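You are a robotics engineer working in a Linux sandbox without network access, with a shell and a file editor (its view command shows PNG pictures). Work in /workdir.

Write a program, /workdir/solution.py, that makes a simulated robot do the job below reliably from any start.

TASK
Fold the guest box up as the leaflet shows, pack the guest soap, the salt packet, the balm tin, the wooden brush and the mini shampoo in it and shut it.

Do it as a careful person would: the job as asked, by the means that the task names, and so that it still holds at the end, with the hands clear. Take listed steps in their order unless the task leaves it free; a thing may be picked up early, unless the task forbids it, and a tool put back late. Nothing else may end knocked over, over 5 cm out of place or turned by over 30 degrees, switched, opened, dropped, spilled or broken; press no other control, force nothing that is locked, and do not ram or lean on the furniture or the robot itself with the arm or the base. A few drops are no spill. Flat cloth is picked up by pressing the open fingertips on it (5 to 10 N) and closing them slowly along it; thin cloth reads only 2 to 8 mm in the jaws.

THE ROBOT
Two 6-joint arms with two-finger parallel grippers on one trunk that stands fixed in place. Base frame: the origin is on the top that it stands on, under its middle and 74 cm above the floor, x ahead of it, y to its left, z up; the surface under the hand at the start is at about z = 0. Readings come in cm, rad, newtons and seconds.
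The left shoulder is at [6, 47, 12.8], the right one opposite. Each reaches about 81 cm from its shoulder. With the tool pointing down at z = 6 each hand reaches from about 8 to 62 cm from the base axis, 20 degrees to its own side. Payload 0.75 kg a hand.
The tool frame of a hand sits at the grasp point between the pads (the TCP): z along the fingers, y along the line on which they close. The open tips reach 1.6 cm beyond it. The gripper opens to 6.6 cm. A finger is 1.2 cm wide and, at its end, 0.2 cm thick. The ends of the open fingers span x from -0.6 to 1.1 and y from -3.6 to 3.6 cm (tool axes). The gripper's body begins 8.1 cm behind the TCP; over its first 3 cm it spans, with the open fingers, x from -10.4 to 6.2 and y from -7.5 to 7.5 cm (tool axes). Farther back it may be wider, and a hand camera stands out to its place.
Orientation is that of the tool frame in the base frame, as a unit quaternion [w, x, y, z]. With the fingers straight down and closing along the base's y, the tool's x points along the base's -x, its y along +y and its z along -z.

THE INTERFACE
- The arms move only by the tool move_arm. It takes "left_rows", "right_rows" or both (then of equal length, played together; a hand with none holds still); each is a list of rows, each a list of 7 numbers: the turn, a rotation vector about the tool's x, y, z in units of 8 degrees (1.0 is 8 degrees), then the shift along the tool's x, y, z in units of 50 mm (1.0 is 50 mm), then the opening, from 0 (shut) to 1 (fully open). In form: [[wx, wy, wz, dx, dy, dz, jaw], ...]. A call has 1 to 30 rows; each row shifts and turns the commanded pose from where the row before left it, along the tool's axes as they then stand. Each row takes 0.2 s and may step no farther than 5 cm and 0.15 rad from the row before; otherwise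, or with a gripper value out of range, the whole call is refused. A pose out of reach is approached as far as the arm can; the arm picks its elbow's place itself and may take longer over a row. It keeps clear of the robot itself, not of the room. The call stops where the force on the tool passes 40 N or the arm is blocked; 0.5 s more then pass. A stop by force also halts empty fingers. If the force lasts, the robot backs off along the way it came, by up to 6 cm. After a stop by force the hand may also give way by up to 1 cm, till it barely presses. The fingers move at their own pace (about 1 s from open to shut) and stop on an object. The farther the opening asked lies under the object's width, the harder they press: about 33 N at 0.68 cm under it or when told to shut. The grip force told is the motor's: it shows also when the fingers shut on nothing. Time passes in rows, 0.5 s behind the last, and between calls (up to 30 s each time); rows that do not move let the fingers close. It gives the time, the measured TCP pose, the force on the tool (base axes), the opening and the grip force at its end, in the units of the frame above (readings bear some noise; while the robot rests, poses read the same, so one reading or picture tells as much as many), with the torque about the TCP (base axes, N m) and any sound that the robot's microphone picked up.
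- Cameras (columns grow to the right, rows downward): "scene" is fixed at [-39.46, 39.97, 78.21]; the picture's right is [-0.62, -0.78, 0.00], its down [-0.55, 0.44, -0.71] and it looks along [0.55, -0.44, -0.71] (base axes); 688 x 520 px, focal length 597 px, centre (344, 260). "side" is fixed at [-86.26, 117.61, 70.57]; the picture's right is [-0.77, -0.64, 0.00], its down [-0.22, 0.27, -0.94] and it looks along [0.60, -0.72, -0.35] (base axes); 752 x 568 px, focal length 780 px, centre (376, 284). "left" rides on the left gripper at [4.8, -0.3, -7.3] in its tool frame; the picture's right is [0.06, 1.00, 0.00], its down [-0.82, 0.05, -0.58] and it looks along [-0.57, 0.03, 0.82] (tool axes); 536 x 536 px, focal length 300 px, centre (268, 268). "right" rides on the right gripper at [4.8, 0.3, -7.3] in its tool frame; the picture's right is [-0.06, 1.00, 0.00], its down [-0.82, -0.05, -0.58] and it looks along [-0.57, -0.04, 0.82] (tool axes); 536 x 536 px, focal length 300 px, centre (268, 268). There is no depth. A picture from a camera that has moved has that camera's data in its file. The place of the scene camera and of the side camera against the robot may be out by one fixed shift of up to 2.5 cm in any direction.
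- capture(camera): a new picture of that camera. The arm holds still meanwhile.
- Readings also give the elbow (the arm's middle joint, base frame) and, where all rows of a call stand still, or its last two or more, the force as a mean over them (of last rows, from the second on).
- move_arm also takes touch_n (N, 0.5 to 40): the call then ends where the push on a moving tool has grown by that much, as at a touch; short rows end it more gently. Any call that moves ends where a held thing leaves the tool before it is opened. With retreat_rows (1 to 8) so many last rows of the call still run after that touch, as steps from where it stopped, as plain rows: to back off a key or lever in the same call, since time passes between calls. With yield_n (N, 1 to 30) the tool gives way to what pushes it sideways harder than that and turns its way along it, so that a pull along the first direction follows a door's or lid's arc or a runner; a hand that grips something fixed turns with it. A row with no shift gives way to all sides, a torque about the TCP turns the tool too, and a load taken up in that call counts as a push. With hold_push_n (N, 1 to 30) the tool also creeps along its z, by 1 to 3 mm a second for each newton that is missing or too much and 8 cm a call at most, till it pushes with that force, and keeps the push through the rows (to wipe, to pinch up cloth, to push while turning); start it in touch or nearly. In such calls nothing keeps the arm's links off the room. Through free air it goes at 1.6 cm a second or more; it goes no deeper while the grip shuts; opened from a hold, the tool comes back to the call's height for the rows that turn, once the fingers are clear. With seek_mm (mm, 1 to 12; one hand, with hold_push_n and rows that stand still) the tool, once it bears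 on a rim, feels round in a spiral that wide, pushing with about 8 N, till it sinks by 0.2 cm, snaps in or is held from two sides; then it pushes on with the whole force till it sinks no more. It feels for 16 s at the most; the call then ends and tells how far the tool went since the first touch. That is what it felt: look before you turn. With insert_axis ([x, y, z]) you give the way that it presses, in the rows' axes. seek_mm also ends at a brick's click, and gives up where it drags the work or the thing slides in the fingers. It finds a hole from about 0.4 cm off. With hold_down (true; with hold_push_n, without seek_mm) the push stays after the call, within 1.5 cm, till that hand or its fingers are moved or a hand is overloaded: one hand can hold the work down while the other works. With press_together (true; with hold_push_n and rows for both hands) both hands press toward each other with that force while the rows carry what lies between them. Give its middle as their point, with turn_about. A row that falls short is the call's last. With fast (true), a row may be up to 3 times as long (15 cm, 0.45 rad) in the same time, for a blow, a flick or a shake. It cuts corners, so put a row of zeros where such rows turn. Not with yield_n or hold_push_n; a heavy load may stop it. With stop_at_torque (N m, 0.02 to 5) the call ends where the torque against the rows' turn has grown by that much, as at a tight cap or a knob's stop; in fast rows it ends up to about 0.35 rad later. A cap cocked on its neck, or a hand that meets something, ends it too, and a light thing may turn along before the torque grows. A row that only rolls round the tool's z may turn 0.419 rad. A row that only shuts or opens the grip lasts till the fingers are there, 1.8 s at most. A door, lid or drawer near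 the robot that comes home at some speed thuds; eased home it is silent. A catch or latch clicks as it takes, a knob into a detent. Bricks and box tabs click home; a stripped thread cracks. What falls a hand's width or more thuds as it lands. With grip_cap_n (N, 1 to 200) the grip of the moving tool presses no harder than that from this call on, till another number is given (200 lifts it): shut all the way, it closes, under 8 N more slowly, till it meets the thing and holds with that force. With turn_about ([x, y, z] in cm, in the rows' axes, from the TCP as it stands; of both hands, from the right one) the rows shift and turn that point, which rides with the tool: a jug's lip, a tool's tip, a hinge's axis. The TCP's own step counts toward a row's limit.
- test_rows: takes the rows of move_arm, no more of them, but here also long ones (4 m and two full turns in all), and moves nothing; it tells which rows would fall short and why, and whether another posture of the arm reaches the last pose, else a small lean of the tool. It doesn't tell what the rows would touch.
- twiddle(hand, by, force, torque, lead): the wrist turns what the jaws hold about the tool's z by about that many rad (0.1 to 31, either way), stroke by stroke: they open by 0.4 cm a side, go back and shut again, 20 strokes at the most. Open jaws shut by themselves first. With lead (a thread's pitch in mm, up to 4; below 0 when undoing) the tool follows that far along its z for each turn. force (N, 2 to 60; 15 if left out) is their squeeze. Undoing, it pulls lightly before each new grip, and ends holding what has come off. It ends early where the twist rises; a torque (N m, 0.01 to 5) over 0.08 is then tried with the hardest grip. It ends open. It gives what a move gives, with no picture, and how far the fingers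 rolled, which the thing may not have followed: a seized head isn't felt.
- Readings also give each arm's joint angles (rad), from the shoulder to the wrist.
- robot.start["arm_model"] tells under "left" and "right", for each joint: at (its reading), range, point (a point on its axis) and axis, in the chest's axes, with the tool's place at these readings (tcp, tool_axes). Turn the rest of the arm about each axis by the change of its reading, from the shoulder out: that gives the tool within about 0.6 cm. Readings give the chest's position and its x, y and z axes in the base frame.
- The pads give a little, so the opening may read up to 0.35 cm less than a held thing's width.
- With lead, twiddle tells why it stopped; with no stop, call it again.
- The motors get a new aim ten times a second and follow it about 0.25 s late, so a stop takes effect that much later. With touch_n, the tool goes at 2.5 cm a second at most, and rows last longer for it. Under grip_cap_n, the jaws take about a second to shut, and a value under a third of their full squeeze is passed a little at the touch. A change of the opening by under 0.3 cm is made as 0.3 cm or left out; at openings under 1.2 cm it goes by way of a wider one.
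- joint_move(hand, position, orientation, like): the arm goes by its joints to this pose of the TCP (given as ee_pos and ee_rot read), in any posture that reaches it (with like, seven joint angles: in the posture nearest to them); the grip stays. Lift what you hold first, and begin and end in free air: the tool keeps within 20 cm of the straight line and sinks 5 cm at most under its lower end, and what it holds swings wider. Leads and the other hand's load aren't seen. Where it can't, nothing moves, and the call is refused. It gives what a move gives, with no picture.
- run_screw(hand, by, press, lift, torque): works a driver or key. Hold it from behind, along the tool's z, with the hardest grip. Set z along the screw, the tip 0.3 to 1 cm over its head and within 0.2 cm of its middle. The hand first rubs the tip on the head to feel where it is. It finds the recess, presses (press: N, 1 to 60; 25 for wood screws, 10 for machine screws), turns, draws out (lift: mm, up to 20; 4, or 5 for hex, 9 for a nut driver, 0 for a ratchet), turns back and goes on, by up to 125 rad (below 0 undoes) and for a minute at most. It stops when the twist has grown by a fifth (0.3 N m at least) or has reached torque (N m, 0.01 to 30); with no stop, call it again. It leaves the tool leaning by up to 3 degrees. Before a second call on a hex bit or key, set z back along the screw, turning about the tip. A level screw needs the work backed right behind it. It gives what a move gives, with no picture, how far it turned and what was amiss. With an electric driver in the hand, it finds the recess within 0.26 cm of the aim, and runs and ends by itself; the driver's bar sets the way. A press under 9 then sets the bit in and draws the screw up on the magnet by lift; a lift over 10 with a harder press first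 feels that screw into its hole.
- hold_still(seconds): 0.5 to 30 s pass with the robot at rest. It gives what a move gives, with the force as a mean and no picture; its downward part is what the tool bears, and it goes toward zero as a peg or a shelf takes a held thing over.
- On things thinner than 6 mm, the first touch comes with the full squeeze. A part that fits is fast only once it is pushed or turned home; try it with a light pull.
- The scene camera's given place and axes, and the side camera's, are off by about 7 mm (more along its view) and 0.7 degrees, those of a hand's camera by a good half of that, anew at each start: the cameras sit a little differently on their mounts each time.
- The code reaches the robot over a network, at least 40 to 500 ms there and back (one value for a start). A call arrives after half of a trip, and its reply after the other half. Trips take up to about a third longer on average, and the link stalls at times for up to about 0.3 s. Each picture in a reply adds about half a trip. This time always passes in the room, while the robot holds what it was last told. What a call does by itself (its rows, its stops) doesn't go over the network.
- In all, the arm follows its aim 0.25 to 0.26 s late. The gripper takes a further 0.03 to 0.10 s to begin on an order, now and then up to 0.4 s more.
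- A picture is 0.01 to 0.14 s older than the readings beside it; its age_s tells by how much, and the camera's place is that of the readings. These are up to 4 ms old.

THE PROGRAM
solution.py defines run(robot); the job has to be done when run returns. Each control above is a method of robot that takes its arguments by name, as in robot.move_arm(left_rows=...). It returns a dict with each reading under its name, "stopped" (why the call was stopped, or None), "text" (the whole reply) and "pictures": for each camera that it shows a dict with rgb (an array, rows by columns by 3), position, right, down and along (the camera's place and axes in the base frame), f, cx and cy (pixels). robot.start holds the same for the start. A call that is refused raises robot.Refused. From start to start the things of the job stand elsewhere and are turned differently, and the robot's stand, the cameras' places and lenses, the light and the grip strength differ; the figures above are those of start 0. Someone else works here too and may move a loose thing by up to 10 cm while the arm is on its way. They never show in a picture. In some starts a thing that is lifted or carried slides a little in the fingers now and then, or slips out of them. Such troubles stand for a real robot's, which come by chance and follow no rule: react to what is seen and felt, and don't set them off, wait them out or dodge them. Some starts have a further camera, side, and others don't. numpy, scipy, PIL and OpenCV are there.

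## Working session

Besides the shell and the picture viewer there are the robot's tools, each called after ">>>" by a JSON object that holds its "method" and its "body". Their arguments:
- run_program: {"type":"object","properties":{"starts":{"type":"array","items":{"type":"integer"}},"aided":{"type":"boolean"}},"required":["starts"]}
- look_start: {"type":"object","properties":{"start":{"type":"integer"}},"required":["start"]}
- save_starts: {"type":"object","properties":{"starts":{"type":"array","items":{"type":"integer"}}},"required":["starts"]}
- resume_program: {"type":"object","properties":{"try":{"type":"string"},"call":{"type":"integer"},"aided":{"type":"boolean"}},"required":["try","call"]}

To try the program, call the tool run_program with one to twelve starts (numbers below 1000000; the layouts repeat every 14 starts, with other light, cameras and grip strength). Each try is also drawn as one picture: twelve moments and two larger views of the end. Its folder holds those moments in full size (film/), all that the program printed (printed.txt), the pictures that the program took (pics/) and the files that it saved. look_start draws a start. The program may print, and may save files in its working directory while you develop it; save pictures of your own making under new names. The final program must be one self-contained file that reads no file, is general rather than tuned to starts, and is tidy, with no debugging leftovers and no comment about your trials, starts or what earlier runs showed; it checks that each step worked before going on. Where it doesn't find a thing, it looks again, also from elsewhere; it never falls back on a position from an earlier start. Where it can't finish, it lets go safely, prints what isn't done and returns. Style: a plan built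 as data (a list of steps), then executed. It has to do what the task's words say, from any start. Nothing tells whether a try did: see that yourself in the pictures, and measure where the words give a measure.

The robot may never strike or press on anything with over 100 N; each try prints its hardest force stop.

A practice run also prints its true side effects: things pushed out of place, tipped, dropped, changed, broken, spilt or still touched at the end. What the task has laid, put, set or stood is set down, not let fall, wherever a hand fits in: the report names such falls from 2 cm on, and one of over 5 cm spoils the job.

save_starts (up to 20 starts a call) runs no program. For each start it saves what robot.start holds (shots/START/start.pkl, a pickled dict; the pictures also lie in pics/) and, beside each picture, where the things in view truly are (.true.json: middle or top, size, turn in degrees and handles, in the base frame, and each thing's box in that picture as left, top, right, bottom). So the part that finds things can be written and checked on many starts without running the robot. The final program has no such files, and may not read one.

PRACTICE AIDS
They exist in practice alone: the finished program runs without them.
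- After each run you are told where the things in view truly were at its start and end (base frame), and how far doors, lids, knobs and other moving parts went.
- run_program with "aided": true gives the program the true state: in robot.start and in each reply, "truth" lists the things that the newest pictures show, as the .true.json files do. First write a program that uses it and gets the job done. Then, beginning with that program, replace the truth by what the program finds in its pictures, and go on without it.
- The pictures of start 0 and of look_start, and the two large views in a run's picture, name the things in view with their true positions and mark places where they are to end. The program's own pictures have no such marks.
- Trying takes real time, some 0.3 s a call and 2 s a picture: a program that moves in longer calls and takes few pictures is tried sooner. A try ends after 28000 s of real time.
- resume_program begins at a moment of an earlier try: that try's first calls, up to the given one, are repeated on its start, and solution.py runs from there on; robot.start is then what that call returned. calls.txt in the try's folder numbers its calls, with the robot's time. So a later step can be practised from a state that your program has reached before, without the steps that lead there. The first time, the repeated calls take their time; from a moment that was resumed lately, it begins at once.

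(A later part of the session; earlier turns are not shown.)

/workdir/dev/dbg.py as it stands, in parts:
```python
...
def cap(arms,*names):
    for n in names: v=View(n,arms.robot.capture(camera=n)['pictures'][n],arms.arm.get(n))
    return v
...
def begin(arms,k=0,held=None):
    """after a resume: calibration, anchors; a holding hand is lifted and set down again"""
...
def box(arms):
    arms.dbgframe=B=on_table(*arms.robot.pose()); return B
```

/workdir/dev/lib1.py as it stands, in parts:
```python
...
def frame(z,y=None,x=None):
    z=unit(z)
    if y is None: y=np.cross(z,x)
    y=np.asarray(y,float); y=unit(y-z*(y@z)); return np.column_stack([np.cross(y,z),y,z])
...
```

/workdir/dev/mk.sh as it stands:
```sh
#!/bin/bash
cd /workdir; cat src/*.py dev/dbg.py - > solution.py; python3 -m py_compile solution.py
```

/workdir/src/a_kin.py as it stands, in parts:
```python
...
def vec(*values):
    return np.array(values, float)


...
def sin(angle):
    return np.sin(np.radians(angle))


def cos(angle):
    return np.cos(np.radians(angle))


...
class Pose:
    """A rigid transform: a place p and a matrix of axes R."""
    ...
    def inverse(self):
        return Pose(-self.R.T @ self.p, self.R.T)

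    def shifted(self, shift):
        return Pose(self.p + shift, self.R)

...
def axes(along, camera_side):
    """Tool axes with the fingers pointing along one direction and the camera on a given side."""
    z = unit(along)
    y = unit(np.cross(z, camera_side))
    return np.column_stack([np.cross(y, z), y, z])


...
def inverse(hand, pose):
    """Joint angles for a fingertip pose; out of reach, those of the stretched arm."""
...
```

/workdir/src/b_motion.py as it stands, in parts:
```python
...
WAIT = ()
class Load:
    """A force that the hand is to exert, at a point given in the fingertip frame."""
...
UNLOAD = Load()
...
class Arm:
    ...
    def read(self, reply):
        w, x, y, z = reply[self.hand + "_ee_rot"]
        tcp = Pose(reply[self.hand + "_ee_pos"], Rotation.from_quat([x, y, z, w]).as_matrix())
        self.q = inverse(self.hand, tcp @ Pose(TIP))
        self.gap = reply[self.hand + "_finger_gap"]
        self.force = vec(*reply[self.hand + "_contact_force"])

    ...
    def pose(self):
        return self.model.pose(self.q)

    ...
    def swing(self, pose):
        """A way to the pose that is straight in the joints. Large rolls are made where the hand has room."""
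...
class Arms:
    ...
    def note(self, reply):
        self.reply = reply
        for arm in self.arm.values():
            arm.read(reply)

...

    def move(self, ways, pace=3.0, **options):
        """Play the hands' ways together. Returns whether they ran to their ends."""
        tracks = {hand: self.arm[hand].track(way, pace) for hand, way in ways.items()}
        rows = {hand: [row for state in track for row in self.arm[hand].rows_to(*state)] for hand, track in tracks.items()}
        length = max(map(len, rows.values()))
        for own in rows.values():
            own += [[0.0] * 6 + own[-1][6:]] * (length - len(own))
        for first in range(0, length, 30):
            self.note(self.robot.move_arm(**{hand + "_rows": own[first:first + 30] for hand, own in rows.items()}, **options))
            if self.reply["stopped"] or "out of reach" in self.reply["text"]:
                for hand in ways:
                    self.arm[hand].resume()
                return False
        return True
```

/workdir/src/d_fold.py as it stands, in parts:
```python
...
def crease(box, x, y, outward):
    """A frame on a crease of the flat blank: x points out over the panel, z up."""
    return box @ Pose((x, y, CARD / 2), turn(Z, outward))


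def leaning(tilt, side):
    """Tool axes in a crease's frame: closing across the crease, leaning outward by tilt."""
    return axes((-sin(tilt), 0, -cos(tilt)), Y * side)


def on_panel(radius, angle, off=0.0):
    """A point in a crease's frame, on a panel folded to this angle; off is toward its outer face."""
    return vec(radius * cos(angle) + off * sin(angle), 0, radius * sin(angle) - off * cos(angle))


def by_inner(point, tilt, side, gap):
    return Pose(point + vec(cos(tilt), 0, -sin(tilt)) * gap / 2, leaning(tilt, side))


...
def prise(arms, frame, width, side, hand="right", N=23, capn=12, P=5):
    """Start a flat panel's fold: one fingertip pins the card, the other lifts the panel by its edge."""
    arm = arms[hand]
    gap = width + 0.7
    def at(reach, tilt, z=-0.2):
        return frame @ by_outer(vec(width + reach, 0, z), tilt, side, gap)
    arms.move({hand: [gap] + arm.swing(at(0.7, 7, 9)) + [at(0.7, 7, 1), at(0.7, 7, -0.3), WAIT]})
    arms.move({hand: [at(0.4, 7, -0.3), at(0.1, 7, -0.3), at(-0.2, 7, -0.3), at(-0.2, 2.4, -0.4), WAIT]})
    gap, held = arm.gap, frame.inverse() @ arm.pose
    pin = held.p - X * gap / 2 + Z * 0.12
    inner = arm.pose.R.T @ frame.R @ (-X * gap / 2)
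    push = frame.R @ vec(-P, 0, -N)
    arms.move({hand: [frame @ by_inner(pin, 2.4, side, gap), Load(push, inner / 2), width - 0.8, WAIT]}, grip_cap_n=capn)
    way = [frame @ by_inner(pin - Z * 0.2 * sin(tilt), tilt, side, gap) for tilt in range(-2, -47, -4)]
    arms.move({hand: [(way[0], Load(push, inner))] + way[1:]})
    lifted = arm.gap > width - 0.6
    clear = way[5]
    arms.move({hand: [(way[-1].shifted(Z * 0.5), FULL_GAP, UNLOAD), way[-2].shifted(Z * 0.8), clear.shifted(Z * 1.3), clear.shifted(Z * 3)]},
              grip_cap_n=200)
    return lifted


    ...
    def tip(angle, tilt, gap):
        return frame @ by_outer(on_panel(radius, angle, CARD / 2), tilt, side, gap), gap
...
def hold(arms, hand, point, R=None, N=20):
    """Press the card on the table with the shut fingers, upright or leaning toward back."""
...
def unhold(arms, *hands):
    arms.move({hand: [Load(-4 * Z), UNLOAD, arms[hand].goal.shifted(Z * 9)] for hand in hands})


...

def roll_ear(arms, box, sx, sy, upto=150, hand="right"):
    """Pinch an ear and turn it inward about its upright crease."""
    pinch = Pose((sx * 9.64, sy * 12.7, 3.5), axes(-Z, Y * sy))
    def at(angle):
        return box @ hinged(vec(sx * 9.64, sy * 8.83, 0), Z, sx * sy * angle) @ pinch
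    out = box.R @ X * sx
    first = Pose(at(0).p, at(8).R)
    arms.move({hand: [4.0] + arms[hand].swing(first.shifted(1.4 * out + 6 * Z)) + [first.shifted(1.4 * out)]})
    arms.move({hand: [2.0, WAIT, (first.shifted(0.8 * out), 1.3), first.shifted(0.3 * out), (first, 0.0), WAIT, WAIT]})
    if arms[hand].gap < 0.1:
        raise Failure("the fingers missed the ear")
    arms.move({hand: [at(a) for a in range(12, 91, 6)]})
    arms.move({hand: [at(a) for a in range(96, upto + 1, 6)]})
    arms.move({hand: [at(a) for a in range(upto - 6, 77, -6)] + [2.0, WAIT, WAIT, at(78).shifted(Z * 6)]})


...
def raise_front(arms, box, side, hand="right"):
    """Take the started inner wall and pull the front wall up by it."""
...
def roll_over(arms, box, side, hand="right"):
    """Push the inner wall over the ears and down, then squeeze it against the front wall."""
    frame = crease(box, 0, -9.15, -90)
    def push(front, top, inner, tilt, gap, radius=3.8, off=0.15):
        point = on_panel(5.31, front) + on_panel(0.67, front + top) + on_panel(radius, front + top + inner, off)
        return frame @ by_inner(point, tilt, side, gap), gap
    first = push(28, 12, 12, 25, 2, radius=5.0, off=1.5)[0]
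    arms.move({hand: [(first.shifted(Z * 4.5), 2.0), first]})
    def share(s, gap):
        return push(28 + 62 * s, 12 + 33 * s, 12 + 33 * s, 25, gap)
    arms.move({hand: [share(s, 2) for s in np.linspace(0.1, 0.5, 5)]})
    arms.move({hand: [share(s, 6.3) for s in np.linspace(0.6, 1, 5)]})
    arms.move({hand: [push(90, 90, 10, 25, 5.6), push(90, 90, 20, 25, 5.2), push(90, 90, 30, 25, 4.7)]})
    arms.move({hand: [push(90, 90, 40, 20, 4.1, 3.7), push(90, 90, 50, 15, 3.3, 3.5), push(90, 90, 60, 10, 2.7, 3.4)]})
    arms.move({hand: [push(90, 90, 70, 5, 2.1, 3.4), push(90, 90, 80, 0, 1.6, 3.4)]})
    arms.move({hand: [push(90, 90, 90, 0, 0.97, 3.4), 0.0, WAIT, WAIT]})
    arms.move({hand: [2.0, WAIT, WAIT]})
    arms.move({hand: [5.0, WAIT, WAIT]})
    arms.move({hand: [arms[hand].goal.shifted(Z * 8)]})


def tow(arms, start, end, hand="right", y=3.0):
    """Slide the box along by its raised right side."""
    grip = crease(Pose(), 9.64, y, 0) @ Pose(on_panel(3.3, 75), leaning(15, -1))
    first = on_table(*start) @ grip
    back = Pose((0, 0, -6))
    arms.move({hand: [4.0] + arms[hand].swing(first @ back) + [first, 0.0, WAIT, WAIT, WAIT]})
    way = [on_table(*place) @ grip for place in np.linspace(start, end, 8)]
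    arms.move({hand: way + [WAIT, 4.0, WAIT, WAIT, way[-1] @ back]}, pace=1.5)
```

```bash
cd /workdir && python3 - <<'EOF'
s=open('/workdir/src/d_fold.py').read()
s=s.replace('''    arms.move({hand: [at(a) for a in range(12, 91, 6)]})
    arms.move({hand: [at(a) for a in range(96, upto + 1, 6)]})
    arms.move({hand: [at(a) for a in range(upto - 6, 77, -6)] + [2.0, WAIT, WAIT, at(78).shifted(Z * 6)]})
''','''    arms.move({hand: [at(a) for a in range(12, upto + 1, 6)]})
    arms.rest(dwell)
    arms.move({hand: [at(a) for a in range(upto - 6, 83, -6)] + [2.0, WAIT, WAIT, at(84).shifted(Z * 6)]})
''').replace('upto=150, hand="right"):','upto=150, dwell=10, hand="right"):')
open('/workdir/src/d_fold.py','w').write(s)
s=open('/workdir/src/b_motion.py').read()
s=s.replace('''    def move(self, ways''','''    def rest(self, seconds):
        self.note(self.robot.hold_still(seconds=seconds))

    def move(self, ways''')
open('/workdir/src/b_motion.py','w').write(s)
EOF
dev/mk.sh <<'EOF'
def experiment(arms,spy):
    begin(arms,0)
    h='right'; arms.quiet=1
    for dwell in (1,2,4,8):
        arms.dbgframe=F=crease(box(arms),-9.64,0,180)
        p=lambda a,r=3.4: F@Pose(on_panel(r,a),leaning(90-a,1))
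        arms.move({h:[3.0]+arms[h].swing(p(75,9))+[p(75),0.0,WAIT,WAIT,WAIT]})
        arms.move({h:[p(a) for a in range(80,141,5)]})
        arms.rest(dwell)
        arms.move({h:[p(a) for a in range(135,89,-5)]+[4.0,WAIT,WAIT,p(80),p(80,9),WAIT]})
        cap(arms,'scene')
    tow(arms,spy.pose(),vec(4,-20.5,6))
    cap(arms,'scene')
    hold(arms,'left',box(arms)@vec(4,34,0),axes(-Z,Y-X),20)
    for sx,sy,dwell in ((1,1,8),(-1,1,4),(-1,-1,8),(1,-1,4)):
        roll_ear(arms,box(arms),sx,sy,138 if sy<0 else 156,dwell)
        cap(arms,'scene')
    unhold(arms,'left')
    tow(arms,spy.pose(),vec(14.5,-16,13))
    cap(arms,'scene')
EOF
```

```text
(no output)
```

>>> {"method": "resume_program", "body": {"try": "045_start0", "call": 68, "aided": true}}

```text
start 0: the program ran to its end; ended at 451 s after 59 calls; force stops 0; side effects: none; picture: runs/046_start0/film.png
truly, at the start (base frame, cm): guest box middle [6.9, -17.6, 0.2], turned -6.0 degrees; guest soap middle [36.8, -44.6, 1.1], turned 117.0 degrees; guest box inside top [6.9, -17.5, 0.3], turned -6.0 degrees; salt packet middle [38.5, 27.4, 1.1], turned -124.0 degrees; balm tin middle [25.6, -33.0, 1.0], turned 54.0 degrees; wooden brush middle [4.0, 30.7, 1.1], turned 99.0 degrees; mini shampoo middle [23.2, 28.4, 1.1], turned -113.0 degrees; guest box leaflet middle [38.9, -0.6, 13.3], turned -77.0 degrees; guest box right lid wing middle [20.5, 4.6, 0.2], turned to 0.0 degrees (shut 90.0, open 0.0); guest box right side middle [19.2, -18.9, 0.2], turned to 0.0 degrees (shut 90.0, open 0.0); guest box right front ear middle [18.0, -30.6, 0.2], turned to -0.0 degrees (shut 90.0, open 0.0); guest box right back ear middle [20.3, -7.2, 0.2], turned to 0.0 degrees (shut 90.0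, open 0.0); guest box lid flap middle [10.3, 16.2, 0.2], turned to 0.0 degrees (shut 90.0, open 0.0); guest box lid middle [9.2, 5.4, 0.2], turned to 0.0 degrees (shut 90.0, open 0.0); pocket tissue pack middle [54.0, 37.0, 5.3], turned -98.0 degrees; guest box front wall middle [5.7, -29.4, 0.2], turned to -0.0 degrees (shut 90.0, open 0.0)
truly, at the end (base frame, cm): guest box middle [14.4, -16.1, 0.2], turned 13.0 degrees; guest soap middle [36.8, -44.6, 1.1], turned 117.0 degrees; guest box inside top [14.4, -15.9, 0.3], turned 13.0 degrees; salt packet middle [38.5, 27.4, 1.1], turned -124.0 degrees; balm tin middle [30.0, -31.7, 1.0], turned 37.0 degrees; wooden brush middle [4.0, 30.7, 1.1], turned 99.0 degrees; mini shampoo middle [23.2, 28.4, 1.1], turned -113.0 degrees; guest box right side middle [24.5, -13.7, 2.7], turned to 74.8 degrees (shut 90.0, open 0.0); guest box right back ear middle [19.7, -5.7, 3.5], turned to 88.9 degrees (shut 90.0, open 0.0); guest box lid flap middle [6.6, 17.0, 0.2], turned to 0.0 degrees (shut 90.0, open 0.0); guest box lid middle [9.1, 6.4, 0.2], turned to -0.0 degrees (shut 90.0, open 0.0); guest box leaflet middle [38.9, -0.6, 13.3], turned -77.0 degrees; guest box right front ear middle [23.9, -23.4, 3.5], turned to 79.9 degrees (shut 90.0, open 0.0); guest box left lid wing middle [-2.0, 4.2, 0.2], turned to 0.1 degrees (shut 90.0, open 0.0); guest box back wall middle [11.7, -4.6, 0.2], turned to -0.0 degrees (shut 90.0, open 0.0); guest box right lid wing middle [20.0, 9.3, 0.2], turned to 0.3 degrees (shut 90.0, open 0.0)
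truly, parts that move: guest box right lid wing turns from 90 (shut) to 0 (open) degrees: 0 at the start, 0 to 0.3 on the way, 0.3 at the end; guest box right side turns from 90 (shut) to 0 (open) degrees: 0 at the start, 0 to 138.5 on the way, 74.8 at the end; guest box right front ear turns from 90 (shut) to 0 (open) degrees: -0 at the start, -5.9 to 138.9 on the way, 79.9 at the end; guest box right back ear turns from 90 (shut) to 0 (open) degrees: 0 at the start, -6 to 154.7 on the way, 88.9 at the end; guest box lid flap turns from 90 (shut) to 0 (open) degrees: 0 at the start, 0 to 0.9 on the way, 0 at the end; guest box lid turns from 90 (shut) to 0 (open) degrees: 0 at the start, -0.1 to 0 on the way, -0 at the end; guest box front wall turns from 90 (shut) to 0 (open) degrees: -0 at the start, -0 to 0.7 on the way, 0.6 at the end; guest box left side turns from 90 (shut) to 0 (open) degrees: 70.7 at the start, 70.3 to 138.3 on the way, 82.3 at the end
```

```bash
cd /workdir && cut -c1-200 runs/046_start0/log.txt
```

```text
#3 cap scene | 6.6 -22.1 -5 LS=70 RBE=-1 RFE=-1 RS=83
#8 cap scene | 6.8 -22.3 -5 LBE=-1 LFE=-1 LS=78 RS=82
#13 cap scene | 7.0 -22.2 -5 LBE=-1 LFE=-1 LS=81 RS=82
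#18 cap scene | 7.2 -22.3 -5 LBE=-1 LFE=-1 LS=82 RS=82
#23 cap scene | 7.4 -22.3 -5 LBE=-1 LFE=-1 LS=82 RS=82
#26 cap scene | 4.4 -20.4 6 LBE=-1 LS=82 RBE=-1 RFE=-1 RS=75
#35 cap scene | 4.7 -20.3 6 LBE=-1 LS=82 RBE=89 RS=83
#42 cap scene | 4.8 -20.2 6 LBE=89 LS=82 RBE=89 RS=83
#49 cap scene | 4.8 -20.2 6 LFE=82 LS=82 RFE=-1
#55 cap scene | 5.1 -20.2 7 LFE=82 RFE=80 RS=83
#59 cap scene | 14.4 -16.1 13 RBE=89 RFE=80 RS=75
```

```bash
cd /workdir && python3 - <<'EOF'
s=open('/workdir/src/d_fold.py').read()
s=s.replace("Pose(on_panel(3.3, 75), leaning(15, -1))","Pose(on_panel(3.3, 86), leaning(4, -1))")
s=s.replace('''    way = [frame @ by_inner(pin - Z * 0.2 * sin(tilt), tilt, side, gap) for tilt in range(-2, -47, -4)]
    arms.move({hand: [(way[0], Load(push, inner))] + way[1:]})
    lifted = arm.gap > width - 0.6
''','''    gap = arm.gap
    pin[0] = (frame.inverse() @ arm.pose).p[0] - gap / 2
    way = [frame @ by_inner(pin - Z * 0.2 * sin(tilt), tilt, side, gap + tilt / 46 * 0.7) for tilt in range(-2, -47, -4)]
    arms.move({hand: [(way[0], Load(push, inner))] + way[1:]})
    lifted = arm.gap > width - 0.65
    arms.move({hand: [WAIT] * 10})
''')
open('/workdir/src/d_fold.py','w').write(s)
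EOF
dev/mk.sh <<'EOF'
def experiment(arms,spy):
    begin(arms,0)
    tow(arms,spy.pose(),vec(14.5,-16,13))
    cap(arms,'scene')
    for k in range(3):
        arms.dbgframe=F=crease(box(arms),0,-14.46,-90)
        ok=prise(arms,F,5.79,-1)
        cap(arms,'scene')
        if spy.T['guest box inner wall']['now']+spy.T['guest box wall top']['now']>15: break
    lean = axes(-Z * cos(38) - Y * sin(38), Y)
    arms.move({'left':[Pose((15,12,11),axes(-Z,Y)),Pose((15,-8,11),lean)]})
    hold(arms, "left", box(arms) @ vec(-0.5, 4, 0), lean, 24)
    raise_front(arms,box(arms),-1)
    cap(arms,'scene')
    roll_over(arms,box(arms),-1)
    cap(arms,'scene','right')
EOF
```

```text
(no output)
```

>>> {"method": "resume_program", "body": {"try": "046_start0", "call": 127, "aided": true}}

```text
start 0: the program ran to its end; ended at 510 s after 26 calls; force stops 1, the hardest at 58 N; side effects: guest box front is still touched; guest box inner is still touched; picture: runs/047_start0/film.png
truly, at the start (base frame, cm): guest box middle [6.9, -17.6, 0.2], turned -6.0 degrees; guest soap middle [36.8, -44.6, 1.1], turned 117.0 degrees; guest box inside top [6.9, -17.5, 0.3], turned -6.0 degrees; salt packet middle [38.5, 27.4, 1.1], turned -124.0 degrees; balm tin middle [25.6, -33.0, 1.0], turned 54.0 degrees; wooden brush middle [4.0, 30.7, 1.1], turned 99.0 degrees; mini shampoo middle [23.2, 28.4, 1.1], turned -113.0 degrees; guest box leaflet middle [38.9, -0.6, 13.3], turned -77.0 degrees; guest box right lid wing middle [20.5, 4.6, 0.2], turned to 0.0 degrees (shut 90.0, open 0.0); guest box right side middle [19.2, -18.9, 0.2], turned to 0.0 degrees (shut 90.0, open 0.0); guest box right front ear middle [18.0, -30.6, 0.2], turned to -0.0 degrees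 (shut 90.0, open 0.0); guest box right back ear middle [20.3, -7.2, 0.2], turned to 0.0 degrees (shut 90.0, open 0.0); guest box lid flap middle [10.3, 16.2, 0.2], turned to 0.0 degrees (shut 90.0, open 0.0); guest box lid middle [9.2, 5.4, 0.2], turned to 0.0 degrees (shut 90.0, open 0.0); pocket tissue pack middle [54.0, 37.0, 5.3], turned -98.0 degrees; guest box front wall middle [5.7, -29.4, 0.2], turned to -0.0 degrees (shut 90.0, open 0.0)
truly, at the end (base frame, cm): guest box middle [14.3, -14.7, 0.2], turned 12.0 degrees; guest soap middle [36.8, -44.6, 1.1], turned 117.0 degrees; guest box inside top [14.2, -14.6, 0.3], turned 12.0 degrees; salt packet middle [38.5, 27.4, 1.1], turned -124.0 degrees; balm tin middle [30.0, -31.7, 1.0], turned 37.0 degrees; wooden brush middle [4.0, 30.7, 1.1], turned 99.0 degrees; mini shampoo middle [23.2, 28.4, 1.1], turned -113.0 degrees; guest box wall top middle [16.0, -23.2, 5.7], turned to 31.5 degrees (shut 90.0, open 0.0); guest box inner wall middle [15.4, -20.4, 6.0], turned to 54.0 degrees (shut 90.0, open 0.0); guest box front wall middle [16.1, -23.5, 2.8], turned to 93.5 degrees (shut 90.0, open 0.0); guest box back wall middle [11.9, -3.1, 0.2], turned to 0.2 degrees (shut 90.0, open 0.0); guest box right front ear middle [23.1, -20.8, 3.3], turned to 111.4 degrees (shut 90.0, open 0.0); guest box left back ear middle [5.4, -7.5, 3.3], turned to 88.7 degrees (shut 90.0, open 0.0); guest box right back ear middle [19.6, -4.6, 3.3], turned to 88.9 degrees (shut 90.0, open 0.0); guest box left front ear middle [8.5, -23.8, 3.3], turned to 110.5 degrees (shut 90.0, open 0.0); guest box left side middle [4.3, -16.8, 2.8], turned to 79.2 degrees (shut 90.0, open 0.0)
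truly, parts that move: guest box right lid wing turns from 90 (shut) to 0 (open) degrees: 0 at the start, 0 to 0.3 on the way, 0.3 at the end; guest box right side turns from 90 (shut) to 0 (open) degrees: 0 at the start, 0 to 90.3 on the way, 80.8 at the end; guest box right front ear turns from 90 (shut) to 0 (open) degrees: -0 at the start, -1 to 138.9 on the way, 111.4 at the end; guest box right back ear turns from 90 (shut) to 0 (open) degrees: 0 at the start, -0.9 to 154.7 on the way, 88.9 at the end; guest box lid flap turns from 90 (shut) to 0 (open) degrees: 0 at the start, 0 to 0.9 on the way, 0 at the end; guest box lid turns from 90 (shut) to 0 (open) degrees: 0 at the start, -0.1 to 0.1 on the way, -0.1 at the end; guest box front wall turns from 90 (shut) to 0 (open) degrees: -0 at the start, -0.3 to 94.3 on the way, 93.5 at the end; guest box back wall turns from 90 (shut) to 0 (open) degrees: -0 at the start, -1.1 to 0.2 on the way, 0.2 at the end
```

```bash
cd /workdir && cut -c1-200 runs/047_start0/log.txt | sed 's/ [LR]BE=8[89]//g'
```

```text
#3 cap scene | 14.4 -16.1 13 RFE=80 RS=75
#4 457s r at 22.8 -10.8 3.3 err -0.5 0.1 -0.2 F -3 -1 14 gap 0.21 33 | 13.8 -16.2 13 RFE=80 RS=82
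#5 461s r at 23.8 -10.9 9.4 err -0.0 -0.1 0.0 F -0 1 -2 gap 3.97 0 | 14.3 -16.0 13 RFE=80 RS=83
#6 cap scene | 14.3 -16.0 13 RFE=80 RS=83
#7 467s r at 3.4 0.0 0.2 err 0.1 0.0 0.1 F -0 1 2 gap 6.48 0 | 14.3 -16.0 13 LFE=82 RFE=80
#8 469s r at 2.4 0.0 -0.1 err 0.1 0.0 0.2 F 2 -2 2 gap 6.48 0 | 14.3 -15.8 13 LFE=82 RFE=80
#9 475s r at 2.4 0.1 -0.1 err -0.0 0.0 -0.0 F 5 2 24 gap 6.17 10 | 14.3 -15.8 13 LFE=82 RFE=80
#10 478s r at 1.0 -0.1 2.0 err -0.2 -0.1 -0.2 F 3 1 5 gap 5.0 0 | 14.1 -15.1 12 IW=15 LFE=81 RFE=80 RS=83 WT=2
#11 481s r at 0.9 -0.1 1.9 err -0.3 -0.1 -0.2 F 4 -0 9 gap 4.9 0 | 14.1 -15.1 12 IW=15 LFE=81 RFE=80 RS=83 WT=2
#12 483s r at 1.9 0.1 4.2 err -0.1 0.1 -0.1 F -0 0 -2 gap 6.59 0 | 14.3 -14.8 12 IW=15 LFE=81 RFE=80 WT=2
#13 cap scene | 14.3 -14.8 12 IW=15 LFE=81 RFE=80 WT=2
#14 487s l at -22.3 2.5 10.7 err -0.1 0.1 -0.1 F -4 -0 0 gap 0.0 25 | 14.3 -14.8 12 IW=15 LFE=81 RFE=80 RS=83 WT=2
#15 490s l at -0.5 3.9 0.5 err -0.0 -0.1 0.3 F 1 1 6 gap 0.0 26 | 14.3 -14.9 12 IW=15 LS=82 RFE=80 RS=83 WT=2
#16 491s l at -0.6 4.0 0.5 err -0.1 0.0 0.0 F -0 -9 20 gap 0.0 26 | 14.3 -14.8 12 IW=15 LS=82 RFE=80 RS=83 WT=2
#17 494s r at 0.1 -18.7 1.5 err 0.1 -0.1 0.2 F 1 0 1 gap 3.59 0 | 14.3 -14.8 12 IW=15 LS=82 RFE=80 RS=83 WT=2
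#18 496s r at 0.1 -16.8 4.4 err 0.1 -0.2 0.1 F 3 -3 -2 gap 0.17 33 | 14.3 -14.8 12 FW=9 IW=37 LS=82 RFE=80 RS=83 WT=14
#19 498s r at 0.2 -14.4 7.2 err 0.2 -0.2 0.1 F 1 -4 1 gap 0.17 33 | 14.3 -14.8 12 FW=33 IW=37 LFE=81 LS=82 RFE=80 WT=14
#20 500s r at 0.2 -10.8 8.8 err 0.2 -0.1 0.3 F 2 -3 1 gap 0.17 33 | 14.3 -14.8 12 FW=59 IW=37 LFE=82 LS=81 RFE=82 WT=14
#21 503s r at -0.1 -16.0 10.7 err -0.1 -0.0 0.0 F 0 -0 -1 gap 2.98 0 | 14.3 -14.8 12 FW=26 IW=17 LS=81 RFE=80 RS=81 WT=4
#22 cap scene | 14.3 -14.8 12 FW=26 IW=17 LS=81 RFE=80 RS=81 WT=4
#23 505s r at -0.0 -19.6 5.7 err -0.0 -0.1 0.1 F 0 0 2 gap 1.98 0 | 14.3 -14.8 12 FW=26 IW=17 LS=81 RFE=80 RS=81 WT=4
#24 507s r at 0.1 -11.4 8.7 err 0.1 -0.1 0.3 F -0 -3 0 gap 1.96 0 | 14.3 -14.7 12 FW=66 IW=31 LFE=84 LS=80 RFE=84 WT=12
#25 509s r at 0.1 -7.8 5.1 err 0.1 -0.1 0.4 F -0 -6 4 gap 6.31 0 | 14.3 -14.7 12 FW=94 IW=40 LFE=117 LS=79 RFE=113 WT=38
   !! ['stopped in row 3 (right hand): the force on the tool passed its limit at 58 N (the readings are from after the stop); the commanded pose is now the measured one']
#26 510s r at 0.2 -6.9 5.0 err 0.0 0.0 0.0 F -1 -3 6 gap 4.83 3 | 14.3 -14.7 12 FW=94 IW=54 LFE=110 LS=79 RFE=112 WT=32
FAIL stopped
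```

```bash
cd /workdir && python3 - <<'EOF'
s=open('/workdir/src/d_fold.py').read()
i=s.index('    def share('); j=s.index('    arms.move({hand: [push(90, 90, 90, 0')
s=s[:i]+'''    def share(s, gap):
        return push(28 + 46 * s, 12 + 36 * s, 12 + 40 * s, 25, gap)
    arms.move({hand: [share(s, 2) for s in np.linspace(0.1, 0.5, 5)]})
    arms.move({hand: [share(s, 6.3) for s in np.linspace(0.6, 0.8, 3)]})
    arms.move({hand: [share(s, 5.5) for s in np.linspace(0.9, 1, 2)]})
    arms.move({hand: [push(76, 50, 60, 25, 4.9), push(78, 50, 70, 25, 4.7)]})
    arms.move({hand: [push(80, 50, 80, 25, 4.3), push(82, 52, 86, 20, 3.9, 3.7)]})
    arms.move({hand: [push(84, 55, 91, 15, 3.2, 3.5), push(86, 60, 94, 10, 2.6, 3.4)]})
    arms.move({hand: [push(88, 70, 92, 5, 2.1, 3.4), push(90, 80, 90, 0, 1.6, 3.4)]})
'''+s[j:]
open('/workdir/src/d_fold.py','w').write(s)
EOF
dev/mk.sh <<'EOF'
def experiment(arms,spy):
    begin(arms,0,24)
    roll_over(arms,box(arms),-1)
    cap(arms,'scene','right')
EOF
```

```text
(no output)
```

>>> {"method": "resume_program", "body": {"try": "047_start0", "call": 149, "aided": true}}

```text
start 0: the program ran to its end; ended at 526 s after 19 calls; force stops 0; side effects: guest box is still touched; guest box inner is still touched; picture: runs/048_start0/film.png
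truly, at the start (base frame, cm): guest box middle [6.9, -17.6, 0.2], turned -6.0 degrees; guest soap middle [36.8, -44.6, 1.1], turned 117.0 degrees; guest box inside top [6.9, -17.5, 0.3], turned -6.0 degrees; salt packet middle [38.5, 27.4, 1.1], turned -124.0 degrees; balm tin middle [25.6, -33.0, 1.0], turned 54.0 degrees; wooden brush middle [4.0, 30.7, 1.1], turned 99.0 degrees; mini shampoo middle [23.2, 28.4, 1.1], turned -113.0 degrees; guest box leaflet middle [38.9, -0.6, 13.3], turned -77.0 degrees; guest box right lid wing middle [20.5, 4.6, 0.2], turned to 0.0 degrees (shut 90.0, open 0.0); guest box right side middle [19.2, -18.9, 0.2], turned to 0.0 degrees (shut 90.0, open 0.0); guest box right front ear middle [18.0, -30.6, 0.2], turned to -0.0 degrees (shut 90.0, open 0.0); guest box right back ear middle [20.3, -7.2, 0.2], turned to 0.0 degrees (shut 90.0, open 0.0); guest box lid flap middle [10.3, 16.2, 0.2], turned to 0.0 degrees (shut 90.0, open 0.0); guest box lid middle [9.2, 5.4, 0.2], turned to 0.0 degrees (shut 90.0, open 0.0); pocket tissue pack middle [54.0, 37.0, 5.3], turned -98.0 degrees; guest box front wall middle [5.7, -29.4, 0.2], turned to -0.0 degrees (shut 90.0, open 0.0)
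truly, at the end (base frame, cm): guest box middle [14.1, -13.9, 0.2], turned 12.0 degrees; guest soap middle [36.8, -44.6, 1.1], turned 117.0 degrees; guest box inside top [14.1, -13.7, 0.3], turned 12.0 degrees; salt packet middle [38.5, 27.4, 1.1], turned -124.0 degrees; balm tin middle [30.0, -31.7, 1.0], turned 37.0 degrees; wooden brush middle [4.0, 30.7, 1.1], turned 99.0 degrees; mini shampoo middle [23.2, 28.4, 1.1], turned -113.0 degrees; guest box inner wall middle [16.4, -25.2, 8.3], turned to 18.5 degrees (shut 90.0, open 0.0); guest box wall top middle [16.4, -25.0, 5.4], turned to 4.5 degrees (shut 90.0, open 0.0); guest box back wall middle [11.7, -2.3, 0.2], turned to 0.1 degrees (shut 90.0, open 0.0); guest box left back ear middle [5.1, -6.7, 3.3], turned to 88.7 degrees (shut 90.0, open 0.0); guest box right back ear middle [19.5, -3.7, 3.4], turned to 88.8 degrees (shut 90.0, open 0.0); guest box front wall middle [16.2, -23.9, 2.6], turned to 66.7 degrees (shut 90.0, open 0.0); guest box left side middle [4.1, -16.0, 2.8], turned to 78.2 degrees (shut 90.0, open 0.0); guest box right front ear middle [23.2, -21.4, 3.4], turned to 83.0 degrees (shut 90.0, open 0.0); guest box right side middle [24.1, -11.8, 2.8], turned to 77.4 degrees (shut 90.0, open 0.0)
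truly, parts that move: guest box right lid wing turns from 90 (shut) to 0 (open) degrees: 0 at the start, 0 to 0.3 on the way, 0.3 at the end; guest box right side turns from 90 (shut) to 0 (open) degrees: 0 at the start, 0 to 83 on the way, 77.4 at the end; guest box right front ear turns from 90 (shut) to 0 (open) degrees: -0 at the start, -0 to 89.9 on the way, 83 at the end; guest box right back ear turns from 90 (shut) to 0 (open) degrees: 0 at the start, 0 to 88.9 on the way, 88.8 at the end; guest box lid flap turns from 90 (shut) to 0 (open) degrees: 0 at the start, 0 to 0 on the way, 0 at the end; guest box lid turns from 90 (shut) to 0 (open) degrees: 0 at the start, -0.1 to 0.1 on the way, -0.1 at the end; guest box front wall turns from 90 (shut) to 0 (open) degrees: -0 at the start, -0.3 to 90.3 on the way, 66.7 at the end; guest box left lid wing turns from 90 (shut) to 0 (open) degrees: 0.1 at the start, 0.1 to 0.2 on the way, 0.2 at the end
```

```bash
cd /workdir && cut -c1-200 runs/048_start0/log.txt | sed 's/ [LR]BE=8[89]//g'
```

```text
#2 507s l at 13.0 -11.1 0.5 err 0.0 -0.2 0.4 F 1 1 6 gap 0.0 26 | 14.2 -14.3 12 FW=24 IW=17 LS=81 RFE=80 RS=81 WT=4
#3 508s l at 12.8 -10.9 0.5 err -0.1 0.0 -0.0 F 3 -11 20 gap 0.0 25 | 14.1 -14.1 12 FW=24 IW=17 LS=81 RFE=80 RS=81 WT=3
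#5 cap scene | 14.1 -14.1 12 FW=24 IW=17 LS=81 RFE=80 RS=81 WT=3
#6 511s r at -0.1 -19.7 5.8 err -0.1 -0.1 0.2 F 1 0 2 gap 1.98 0 | 14.1 -14.1 12 FW=24 IW=17 LS=81 RFE=80 RS=81 WT=3
#7 513s r at 0.2 -12.4 8.1 err 0.2 -0.2 0.1 F -1 -4 1 gap 2.01 0 | 14.1 -14.0 12 FW=52 IW=23 LFE=82 LS=81 RFE=80 WT=7
#8 514s r at 0.2 -11.0 6.5 err 0.2 -0.1 0.2 F -1 -4 0 gap 6.31 1 | 14.1 -14.0 12 FW=44 IW=20 LFE=82 LS=81 RFE=80 WT=5
#9 515s r at 0.2 -9.1 5.5 err 0.2 -0.1 0.2 F -1 -5 1 gap 5.55 1 | 14.1 -14.0 12 FW=61 IW=17 LFE=83 LS=80 RFE=82 WT=4
#10 516s r at 0.1 -8.6 3.9 err 0.1 -0.3 0.1 F 1 -3 1 gap 4.77 1 | 14.1 -14.0 12 FW=62 IW=17 LFE=83 LS=80 RFE=82 WT=3
#11 517s r at -0.1 -8.6 2.9 err -0.1 -0.2 -0.0 F -2 -6 -1 gap 3.97 2 | 14.1 -14.0 12 FW=63 IW=17 LFE=83 LS=79 RFE=82 WT=3
#12 518s r at -0.1 -8.7 2.6 err -0.1 -0.3 -0.1 F -1 -6 -2 gap 2.72 2 | 14.1 -14.0 12 FW=72 IW=17 LFE=85 LS=79 RFE=85 WT=3
#13 519s r at 0.1 -8.7 2.4 err 0.1 -0.1 0.1 F -2 -6 4 gap 1.61 2 | 14.1 -13.9 12 FW=84 IW=18 LFE=88 LS=79 RFE=88 WT=4
#14 521s r at 0.1 -9.0 2.3 err 0.1 -0.2 0.3 F -0 -6 20 gap 0.17 33 | 14.1 -13.9 12 FW=90 IW=9 LFE=90 LS=78 RFE=90 WT=-2
#15 522s r at 0.1 -8.8 2.3 err 0.1 -0.0 0.2 F 0 -1 2 gap 1.98 0 | 14.1 -13.9 12 FW=80 IW=22 LFE=87 LS=78 RFE=87 WT=6
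#16 524s r at 0.1 -8.8 2.3 err 0.1 0.0 0.2 F 1 1 4 gap 4.98 0 | 14.1 -13.9 12 FW=79 IW=23 LFE=87 LS=78 RFE=87 WT=7
#17 525s r at -0.0 -8.9 10.0 err -0.0 -0.1 -0.1 F -0 -1 -2 gap 5.0 0 | 14.1 -13.9 12 FW=67 IW=18 LS=78 RFE=83 RS=77 WT=5
#18 cap scene | 14.1 -13.9 12 FW=67 IW=18 LFE=83 LS=78 RFE=83 RS=77 WT=4
#19 cap right | 14.1 -13.9 12 FW=67 IW=18 LS=78 RFE=83 RS=77 WT=4
```

```bash
cd /workdir && python3 - <<'EOF'
s=open('/workdir/src/d_fold.py').read()
i=s.index('    first = push(28'); j=s.index('    arms.move({hand: [push(76, 50')
s=s[:i]+'''    def tip(x, z):
        return frame @ by_inner(vec(x, 0, z), 25, side, 5.5), 5.5
    arms.move({hand: [5.5, tip(10.7, 11), tip(10.7, 3.8), tip(8, 5), tip(5.5, 6.7)]})
    def share(s):
        return push(28 + 46 * s, 12 + 36 * s, 12 + 40 * s, 25, 5.5)
    arms.move({hand: [share(s) for s in np.linspace(0.4, 0.5, 2)]})
    arms.move({hand: [share(s) for s in np.linspace(0.6, 0.8, 3)]})
    arms.move({hand: [share(s) for s in np.linspace(0.9, 1, 2)]})
'''+s[j:]
open('/workdir/src/d_fold.py','w').write(s)
EOF
dev/mk.sh <<'EOF'
def experiment(arms,spy):
    begin(arms,0,24)
    roll_over(arms,box(arms),-1)
    cap(arms,'scene','right')
EOF
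```

```text
(no output)
```

>>> {"method": "resume_program", "body": {"try": "047_start0", "call": 149, "aided": true}}

```text
start 0: the program ran to its end; ended at 517 s after 10 calls; force stops 1, the hardest at 48 N; side effects: guest box inner is still touched; picture: runs/049_start0/film.png
truly, at the start (base frame, cm): guest box middle [6.9, -17.6, 0.2], turned -6.0 degrees; guest soap middle [36.8, -44.6, 1.1], turned 117.0 degrees; guest box inside top [6.9, -17.5, 0.3], turned -6.0 degrees; salt packet middle [38.5, 27.4, 1.1], turned -124.0 degrees; balm tin middle [25.6, -33.0, 1.0], turned 54.0 degrees; wooden brush middle [4.0, 30.7, 1.1], turned 99.0 degrees; mini shampoo middle [23.2, 28.4, 1.1], turned -113.0 degrees; guest box leaflet middle [38.9, -0.6, 13.3], turned -77.0 degrees; guest box right lid wing middle [20.5, 4.6, 0.2], turned to 0.0 degrees (shut 90.0, open 0.0); guest box right side middle [19.2, -18.9, 0.2], turned to 0.0 degrees (shut 90.0, open 0.0); guest box right front ear middle [18.0, -30.6, 0.2], turned to -0.0 degrees (shut 90.0, open 0.0); guest box right back ear middle [20.3, -7.2, 0.2], turned to 0.0 degrees (shut 90.0, open 0.0); guest box lid flap middle [10.3, 16.2, 0.2], turned to 0.0 degrees (shut 90.0, open 0.0); guest box lid middle [9.2, 5.4, 0.2], turned to 0.0 degrees (shut 90.0, open 0.0); pocket tissue pack middle [54.0, 37.0, 5.3], turned -98.0 degrees; guest box front wall middle [5.7, -29.4, 0.2], turned to -0.0 degrees (shut 90.0, open 0.0)
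truly, at the end (base frame, cm): guest box middle [14.1, -14.0, 0.2], turned 12.0 degrees; guest soap middle [36.8, -44.6, 1.1], turned 117.0 degrees; salt packet middle [38.5, 27.4, 1.1], turned -124.0 degrees; balm tin middle [30.0, -31.7, 1.0], turned 37.0 degrees; wooden brush middle [4.0, 30.7, 1.1], turned 99.0 degrees; mini shampoo middle [23.2, 28.4, 1.1], turned -113.0 degrees; guest box wall top middle [15.9, -22.4, 5.7], turned to 34.3 degrees (shut 90.0, open 0.0); guest box inner wall middle [15.3, -19.6, 6.3], turned to 45.6 degrees (shut 90.0, open 0.0); guest box front wall middle [15.9, -22.8, 2.8], turned to 93.6 degrees (shut 90.0, open 0.0); guest box right front ear middle [23.0, -20.2, 3.3], turned to 107.8 degrees (shut 90.0, open 0.0); guest box back wall middle [11.7, -2.4, 0.2], turned to 0.1 degrees (shut 90.0, open 0.0); guest box left back ear middle [5.2, -6.7, 3.3], turned to 88.7 degrees (shut 90.0, open 0.0); guest box left front ear middle [8.4, -23.2, 3.3], turned to 108.6 degrees (shut 90.0, open 0.0); guest box right back ear middle [19.5, -3.8, 3.3], turned to 88.8 degrees (shut 90.0, open 0.0); guest box left side middle [4.2, -16.0, 2.8], turned to 78.5 degrees (shut 90.0, open 0.0); guest box right side middle [24.1, -11.9, 2.8], turned to 78.7 degrees (shut 90.0, open 0.0)
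truly, parts that move: guest box right lid wing turns from 90 (shut) to 0 (open) degrees: 0 at the start, 0 to 0 on the way, 0 at the end; guest box right side turns from 90 (shut) to 0 (open) degrees: 0 at the start, 0 to 80.8 on the way, 78.7 at the end; guest box right front ear turns from 90 (shut) to 0 (open) degrees: -0 at the start, -0 to 113.8 on the way, 107.8 at the end; guest box right back ear turns from 90 (shut) to 0 (open) degrees: 0 at the start, 0 to 88.9 on the way, 88.8 at the end; guest box lid flap turns from 90 (shut) to 0 (open) degrees: 0 at the start, 0 to 0 on the way, 0 at the end; guest box lid turns from 90 (shut) to 0 (open) degrees: 0 at the start, 0 to 0 on the way, 0 at the end; guest box front wall turns from 90 (shut) to 0 (open) degrees: -0 at the start, -0 to 94.4 on the way, 93.6 at the end; guest box back wall turns from 90 (shut) to 0 (open) degrees: 0.1 at the start, -0 to 0.1 on the way, 0.1 at the end
```

```bash
cd /workdir && cut -c1-200 runs/049_start0/log.txt | sed 's/ [LR]BE=8[89]//g'
```

```text
#2 507s l at 13.0 -11.1 0.5 err 0.0 -0.2 0.4 F 1 1 6 gap 0.0 26 | 14.2 -14.3 12 FW=24 IW=17 LS=81 RFE=80 RS=81 WT=4
#3 508s l at 12.8 -10.9 0.5 err -0.1 0.0 -0.0 F 3 -11 20 gap 0.0 25 | 14.1 -14.1 12 FW=24 IW=17 LS=81 RFE=80 RS=81 WT=3
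#5 cap scene | 14.1 -14.1 12 FW=24 IW=17 LS=81 RFE=80 RS=81 WT=3
#6 512s r at 0.1 -17.2 5.7 err 0.1 -0.0 0.0 F 1 -2 1 gap 5.47 0 | 14.1 -14.1 12 FW=39 IW=32 LS=81 RFE=80 RS=81 WT=10
#7 513s r at 0.2 -13.8 7.4 err 0.2 -0.1 0.0 F -3 -4 0 gap 5.45 0 | 14.1 -14.0 12 FW=65 IW=27 LFE=84 LS=80 RFE=83 WT=9
#8 515s r at 0.3 -10.4 6.8 err 0.3 0.1 0.3 F -2 -3 3 gap 5.49 1 | 14.1 -14.0 12 FW=90 IW=27 LFE=90 LS=80 RFE=90 WT=9
#9 516s r at 0.3 -8.8 5.7 err 0.3 0.1 0.5 F -3 -5 6 gap 5.45 0 | 14.1 -14.0 12 FW=94 IW=39 LFE=118 LS=79 RFE=114 WT=24
   !! ['stopped in row 2 (right hand): the force on the tool passed its limit at 48 N (the readings are from after the stop); the commanded pose is now the measured one']
#10 517s r at 0.4 -8.2 5.2 err 0.0 0.0 0.0 F -2 -3 7 gap 4.77 1 | 14.1 -14.0 12 FW=94 IW=46 LFE=109 LS=78 RFE=108 WT=34
FAIL stopped
```

```bash
cd /workdir && dev/mk.sh <<'EOF'
def experiment(arms,spy):
    begin(arms,0)
    h='right'
    for N in (8,16,25):
        arms.dbgframe=F=crease(box(arms),9.64,0,0)
        p=lambda a,r=3.9: F@Pose(on_panel(r,a),leaning(max(90-a,-53),-1))
        arms.quiet=1
        arms.move({h:[3.0]+arms[h].swing(p(78,9))+[p(78),0.0,WAIT,WAIT,WAIT]})
        arms.quiet=0
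        arms.move({h:[p(a) for a in range(80,146,5)]+[Load(-N/2*Z),Load(-N*Z)]})
        arms.rest(8); arms.move({h:[WAIT]})
        arms.move({h:[UNLOAD]+[p(a) for a in range(140,89,-5)]+[4.0,WAIT,WAIT,p(90,9),WAIT]})
        cap(arms,'scene')
EOF
```

```text
(no output)
```

>>> {"method": "resume_program", "body": {"try": "034_start0", "call": 59, "aided": true}}

```text
start 0: the program ran to its end; ended at 258 s after 21 calls; force stops 0; side effects: none; picture: runs/050_start0/film.png
truly, at the start (base frame, cm): guest box middle [6.9, -17.6, 0.2], turned -6.0 degrees; guest soap middle [36.8, -44.6, 1.1], turned 117.0 degrees; guest box inside top [6.9, -17.5, 0.3], turned -6.0 degrees; salt packet middle [38.5, 27.4, 1.1], turned -124.0 degrees; balm tin middle [25.6, -33.0, 1.0], turned 54.0 degrees; wooden brush middle [4.0, 30.7, 1.1], turned 99.0 degrees; mini shampoo middle [23.2, 28.4, 1.1], turned -113.0 degrees; guest box leaflet middle [38.9, -0.6, 13.3], turned -77.0 degrees; guest box right lid wing middle [20.5, 4.6, 0.2], turned to 0.0 degrees (shut 90.0, open 0.0); guest box right side middle [19.2, -18.9, 0.2], turned to 0.0 degrees (shut 90.0, open 0.0); guest box right front ear middle [18.0, -30.6, 0.2], turned to -0.0 degrees (shut 90.0, open 0.0); guest box right back ear middle [20.3, -7.2, 0.2], turned to 0.0 degrees (shut 90.0, open 0.0); guest box lid flap middle [10.3, 16.2, 0.2], turned to 0.0 degrees (shut 90.0, open 0.0); guest box lid middle [9.2, 5.4, 0.2], turned to 0.0 degrees (shut 90.0, open 0.0); pocket tissue pack middle [54.0, 37.0, 5.3], turned -98.0 degrees; guest box front wall middle [5.7, -29.4, 0.2], turned to -0.0 degrees (shut 90.0, open 0.0)
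truly, at the end (base frame, cm): guest box middle [6.7, -22.1, 0.2], turned -4.0 degrees; guest soap middle [36.8, -44.6, 1.1], turned 117.0 degrees; guest box inside top [6.7, -21.9, 0.3], turned -4.0 degrees; salt packet middle [38.5, 27.4, 1.1], turned -124.0 degrees; balm tin middle [25.6, -33.0, 1.0], turned 54.0 degrees; wooden brush middle [4.0, 30.7, 1.1], turned 99.0 degrees; mini shampoo middle [23.2, 28.4, 1.1], turned -113.0 degrees; guest box right side middle [16.5, -22.9, 2.8], turned to 86.0 degrees (shut 90.0, open 0.0); guest box right back ear middle [17.8, -11.2, 2.8], turned to -6.6 degrees (shut 90.0, open 0.0); guest box right front ear middle [15.9, -34.6, 2.8], turned to -6.3 degrees (shut 90.0, open 0.0); guest box back wall middle [7.6, -10.3, 0.2], turned to 0.0 degrees (shut 90.0, open 0.0); guest box front wall middle [5.8, -33.9, 0.2], turned to 0.0 degrees (shut 90.0, open 0.0); guest box wall top middle [5.6, -36.9, 0.2], turned to -0.0 degrees (shut 90.0, open 0.0); guest box left side middle [-3.8, -21.3, 2.7], turned to 70.0 degrees (shut 90.0, open 0.0); guest box inner wall middle [5.3, -39.8, 0.2], turned to -0.0 degrees (shut 90.0, open 0.0); guest box left back ear middle [-2.9, -9.5, 2.6], turned to -1.0 degrees (shut 90.0, open 0.0)
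truly, parts that move: guest box right lid wing turns from 90 (shut) to 0 (open) degrees: 0 at the start, 0 to 0.1 on the way, 0.1 at the end; guest box right side turns from 90 (shut) to 0 (open) degrees: 0 at the start, 0 to 144.2 on the way, 86 at the end; guest box right front ear turns from 90 (shut) to 0 (open) degrees: -0 at the start, -18 to -0 on the way, -6.3 at the end; guest box right back ear turns from 90 (shut) to 0 (open) degrees: 0 at the start, -18.3 to 0 on the way, -6.6 at the end; guest box lid flap turns from 90 (shut) to 0 (open) degrees: 0 at the start, 0 to 0 on the way, 0 at the end; guest box lid turns from 90 (shut) to 0 (open) degrees: 0 at the start, 0 to 0 on the way, 0 at the end; guest box front wall turns from 90 (shut) to 0 (open) degrees: -0 at the start, -0 to -0 on the way, 0 at the end; guest box left side turns from 90 (shut) to 0 (open) degrees: 70.7 at the start, 70 to 70.7 on the way, 70 at the end
```

```bash
cd /workdir && cut -c1-200 runs/050_start0/log.txt | sed 's/ [LR]BE=8[89]//g'
```

```text
#3 cap scene | 6.5 -22.1 -5 LBE=-1 LFE=-1 LS=71 RBE=-1 RS=70
#5 199s r at -3.2 0.2 2.6 err 0.0 0.2 0.4 F 1 -0 10 gap 0.21 33 | 6.7 -21.9 -6 LBE=-1 LS=70 RBE=-7 RFE=-7 RS=141
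#7 208s r at -3.2 0.2 2.5 err -0.0 0.2 0.3 F 1 1 8 gap 0.17 33 | 6.7 -21.9 -6 LBE=-1 LS=70 RBE=-13 RFE=-13 RS=142
#8 213s r at -0.1 0.0 9.2 err -0.1 0.0 0.2 F 0 0 -2 gap 3.99 0 | 6.7 -21.9 -5 LBE=-1 LS=70 RBE=-1 RFE=-1 RS=84
#9 cap scene | 6.7 -21.9 -5 LBE=-1 LS=70 RBE=-1 RFE=-1 RS=84
#11 221s r at -3.2 0.1 2.4 err -0.0 0.1 0.1 F 1 4 14 gap 0.21 33 | 6.5 -21.9 -5 LBE=-1 LS=70 RBE=-7 RFE=-6 RS=141
#13 231s r at -3.3 0.1 2.2 err -0.1 0.1 -0.0 F -1 1 12 gap 0.17 33 | 6.5 -21.9 -5 LBE=-1 LS=70 RBE=-15 RFE=-14 RS=143
#14 236s r at -0.1 -0.1 9.1 err -0.1 -0.1 0.1 F -0 0 -2 gap 3.97 0 | 6.7 -22.1 -5 LBE=-1 LS=70 RBE=-1 RFE=-1 RS=85
#15 cap scene | 6.7 -22.1 -5 LBE=-1 LS=70 RBE=-1 RFE=-1 RS=85
#17 244s r at -3.2 0.0 2.4 err -0.0 0.0 0.1 F 0 2 18 gap 0.19 33 | 6.6 -21.9 -5 LBE=-1 LS=70 RBE=-8 RFE=-8 RS=141
#19 253s r at -3.3 0.0 2.2 err -0.1 0.0 -0.1 F -0 2 16 gap 0.19 32 | 6.6 -22.0 -5 LBE=-1 LS=70 RBE=-18 RFE=-18 RS=144
#20 258s r at -0.0 0.0 9.0 err -0.0 0.0 0.0 F -1 -1 -3 gap 3.97 0 | 6.7 -22.1 -4 LBE=-1 LS=70 RBE=-7 RFE=-6 RS=86
#21 cap scene | 6.7 -22.1 -4 LBE=-1 LS=70 RBE=-7 RFE=-6 RS=86
```

```bash
cd /workdir && dev/mk.sh <<'EOF'
def experiment(arms,spy):
    begin(arms,0)
    h='right'
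    for s,side,upto in ((1,-1,150),(-1,1,155)):
        arms.dbgframe=F=crease(box(arms),9.64*s,0,0 if s>0 else 180)
        p=lambda a,r=3.9: F@Pose(on_panel(r,a),leaning(max(90-a,-56),side))
        arms.quiet=1
        arms.move({h:[3.0]+arms[h].swing(p(78,9))+[p(78),0.0,WAIT,WAIT,WAIT]})
        arms.quiet=0
        arms.move({h:[p(a) for a in range(80,146,5)]+[Load(-10*Z),Load(-18*Z),p(upto)]})
        for k in range(3): arms.rest(5); arms.move({h:[WAIT]})
        arms.move({h:[UNLOAD]+[p(a) for a in range(140,89,-5)]+[4.0,WAIT,WAIT,p(90,9),WAIT]})
        cap(arms,'scene')
EOF
```

```text
(no output)
```

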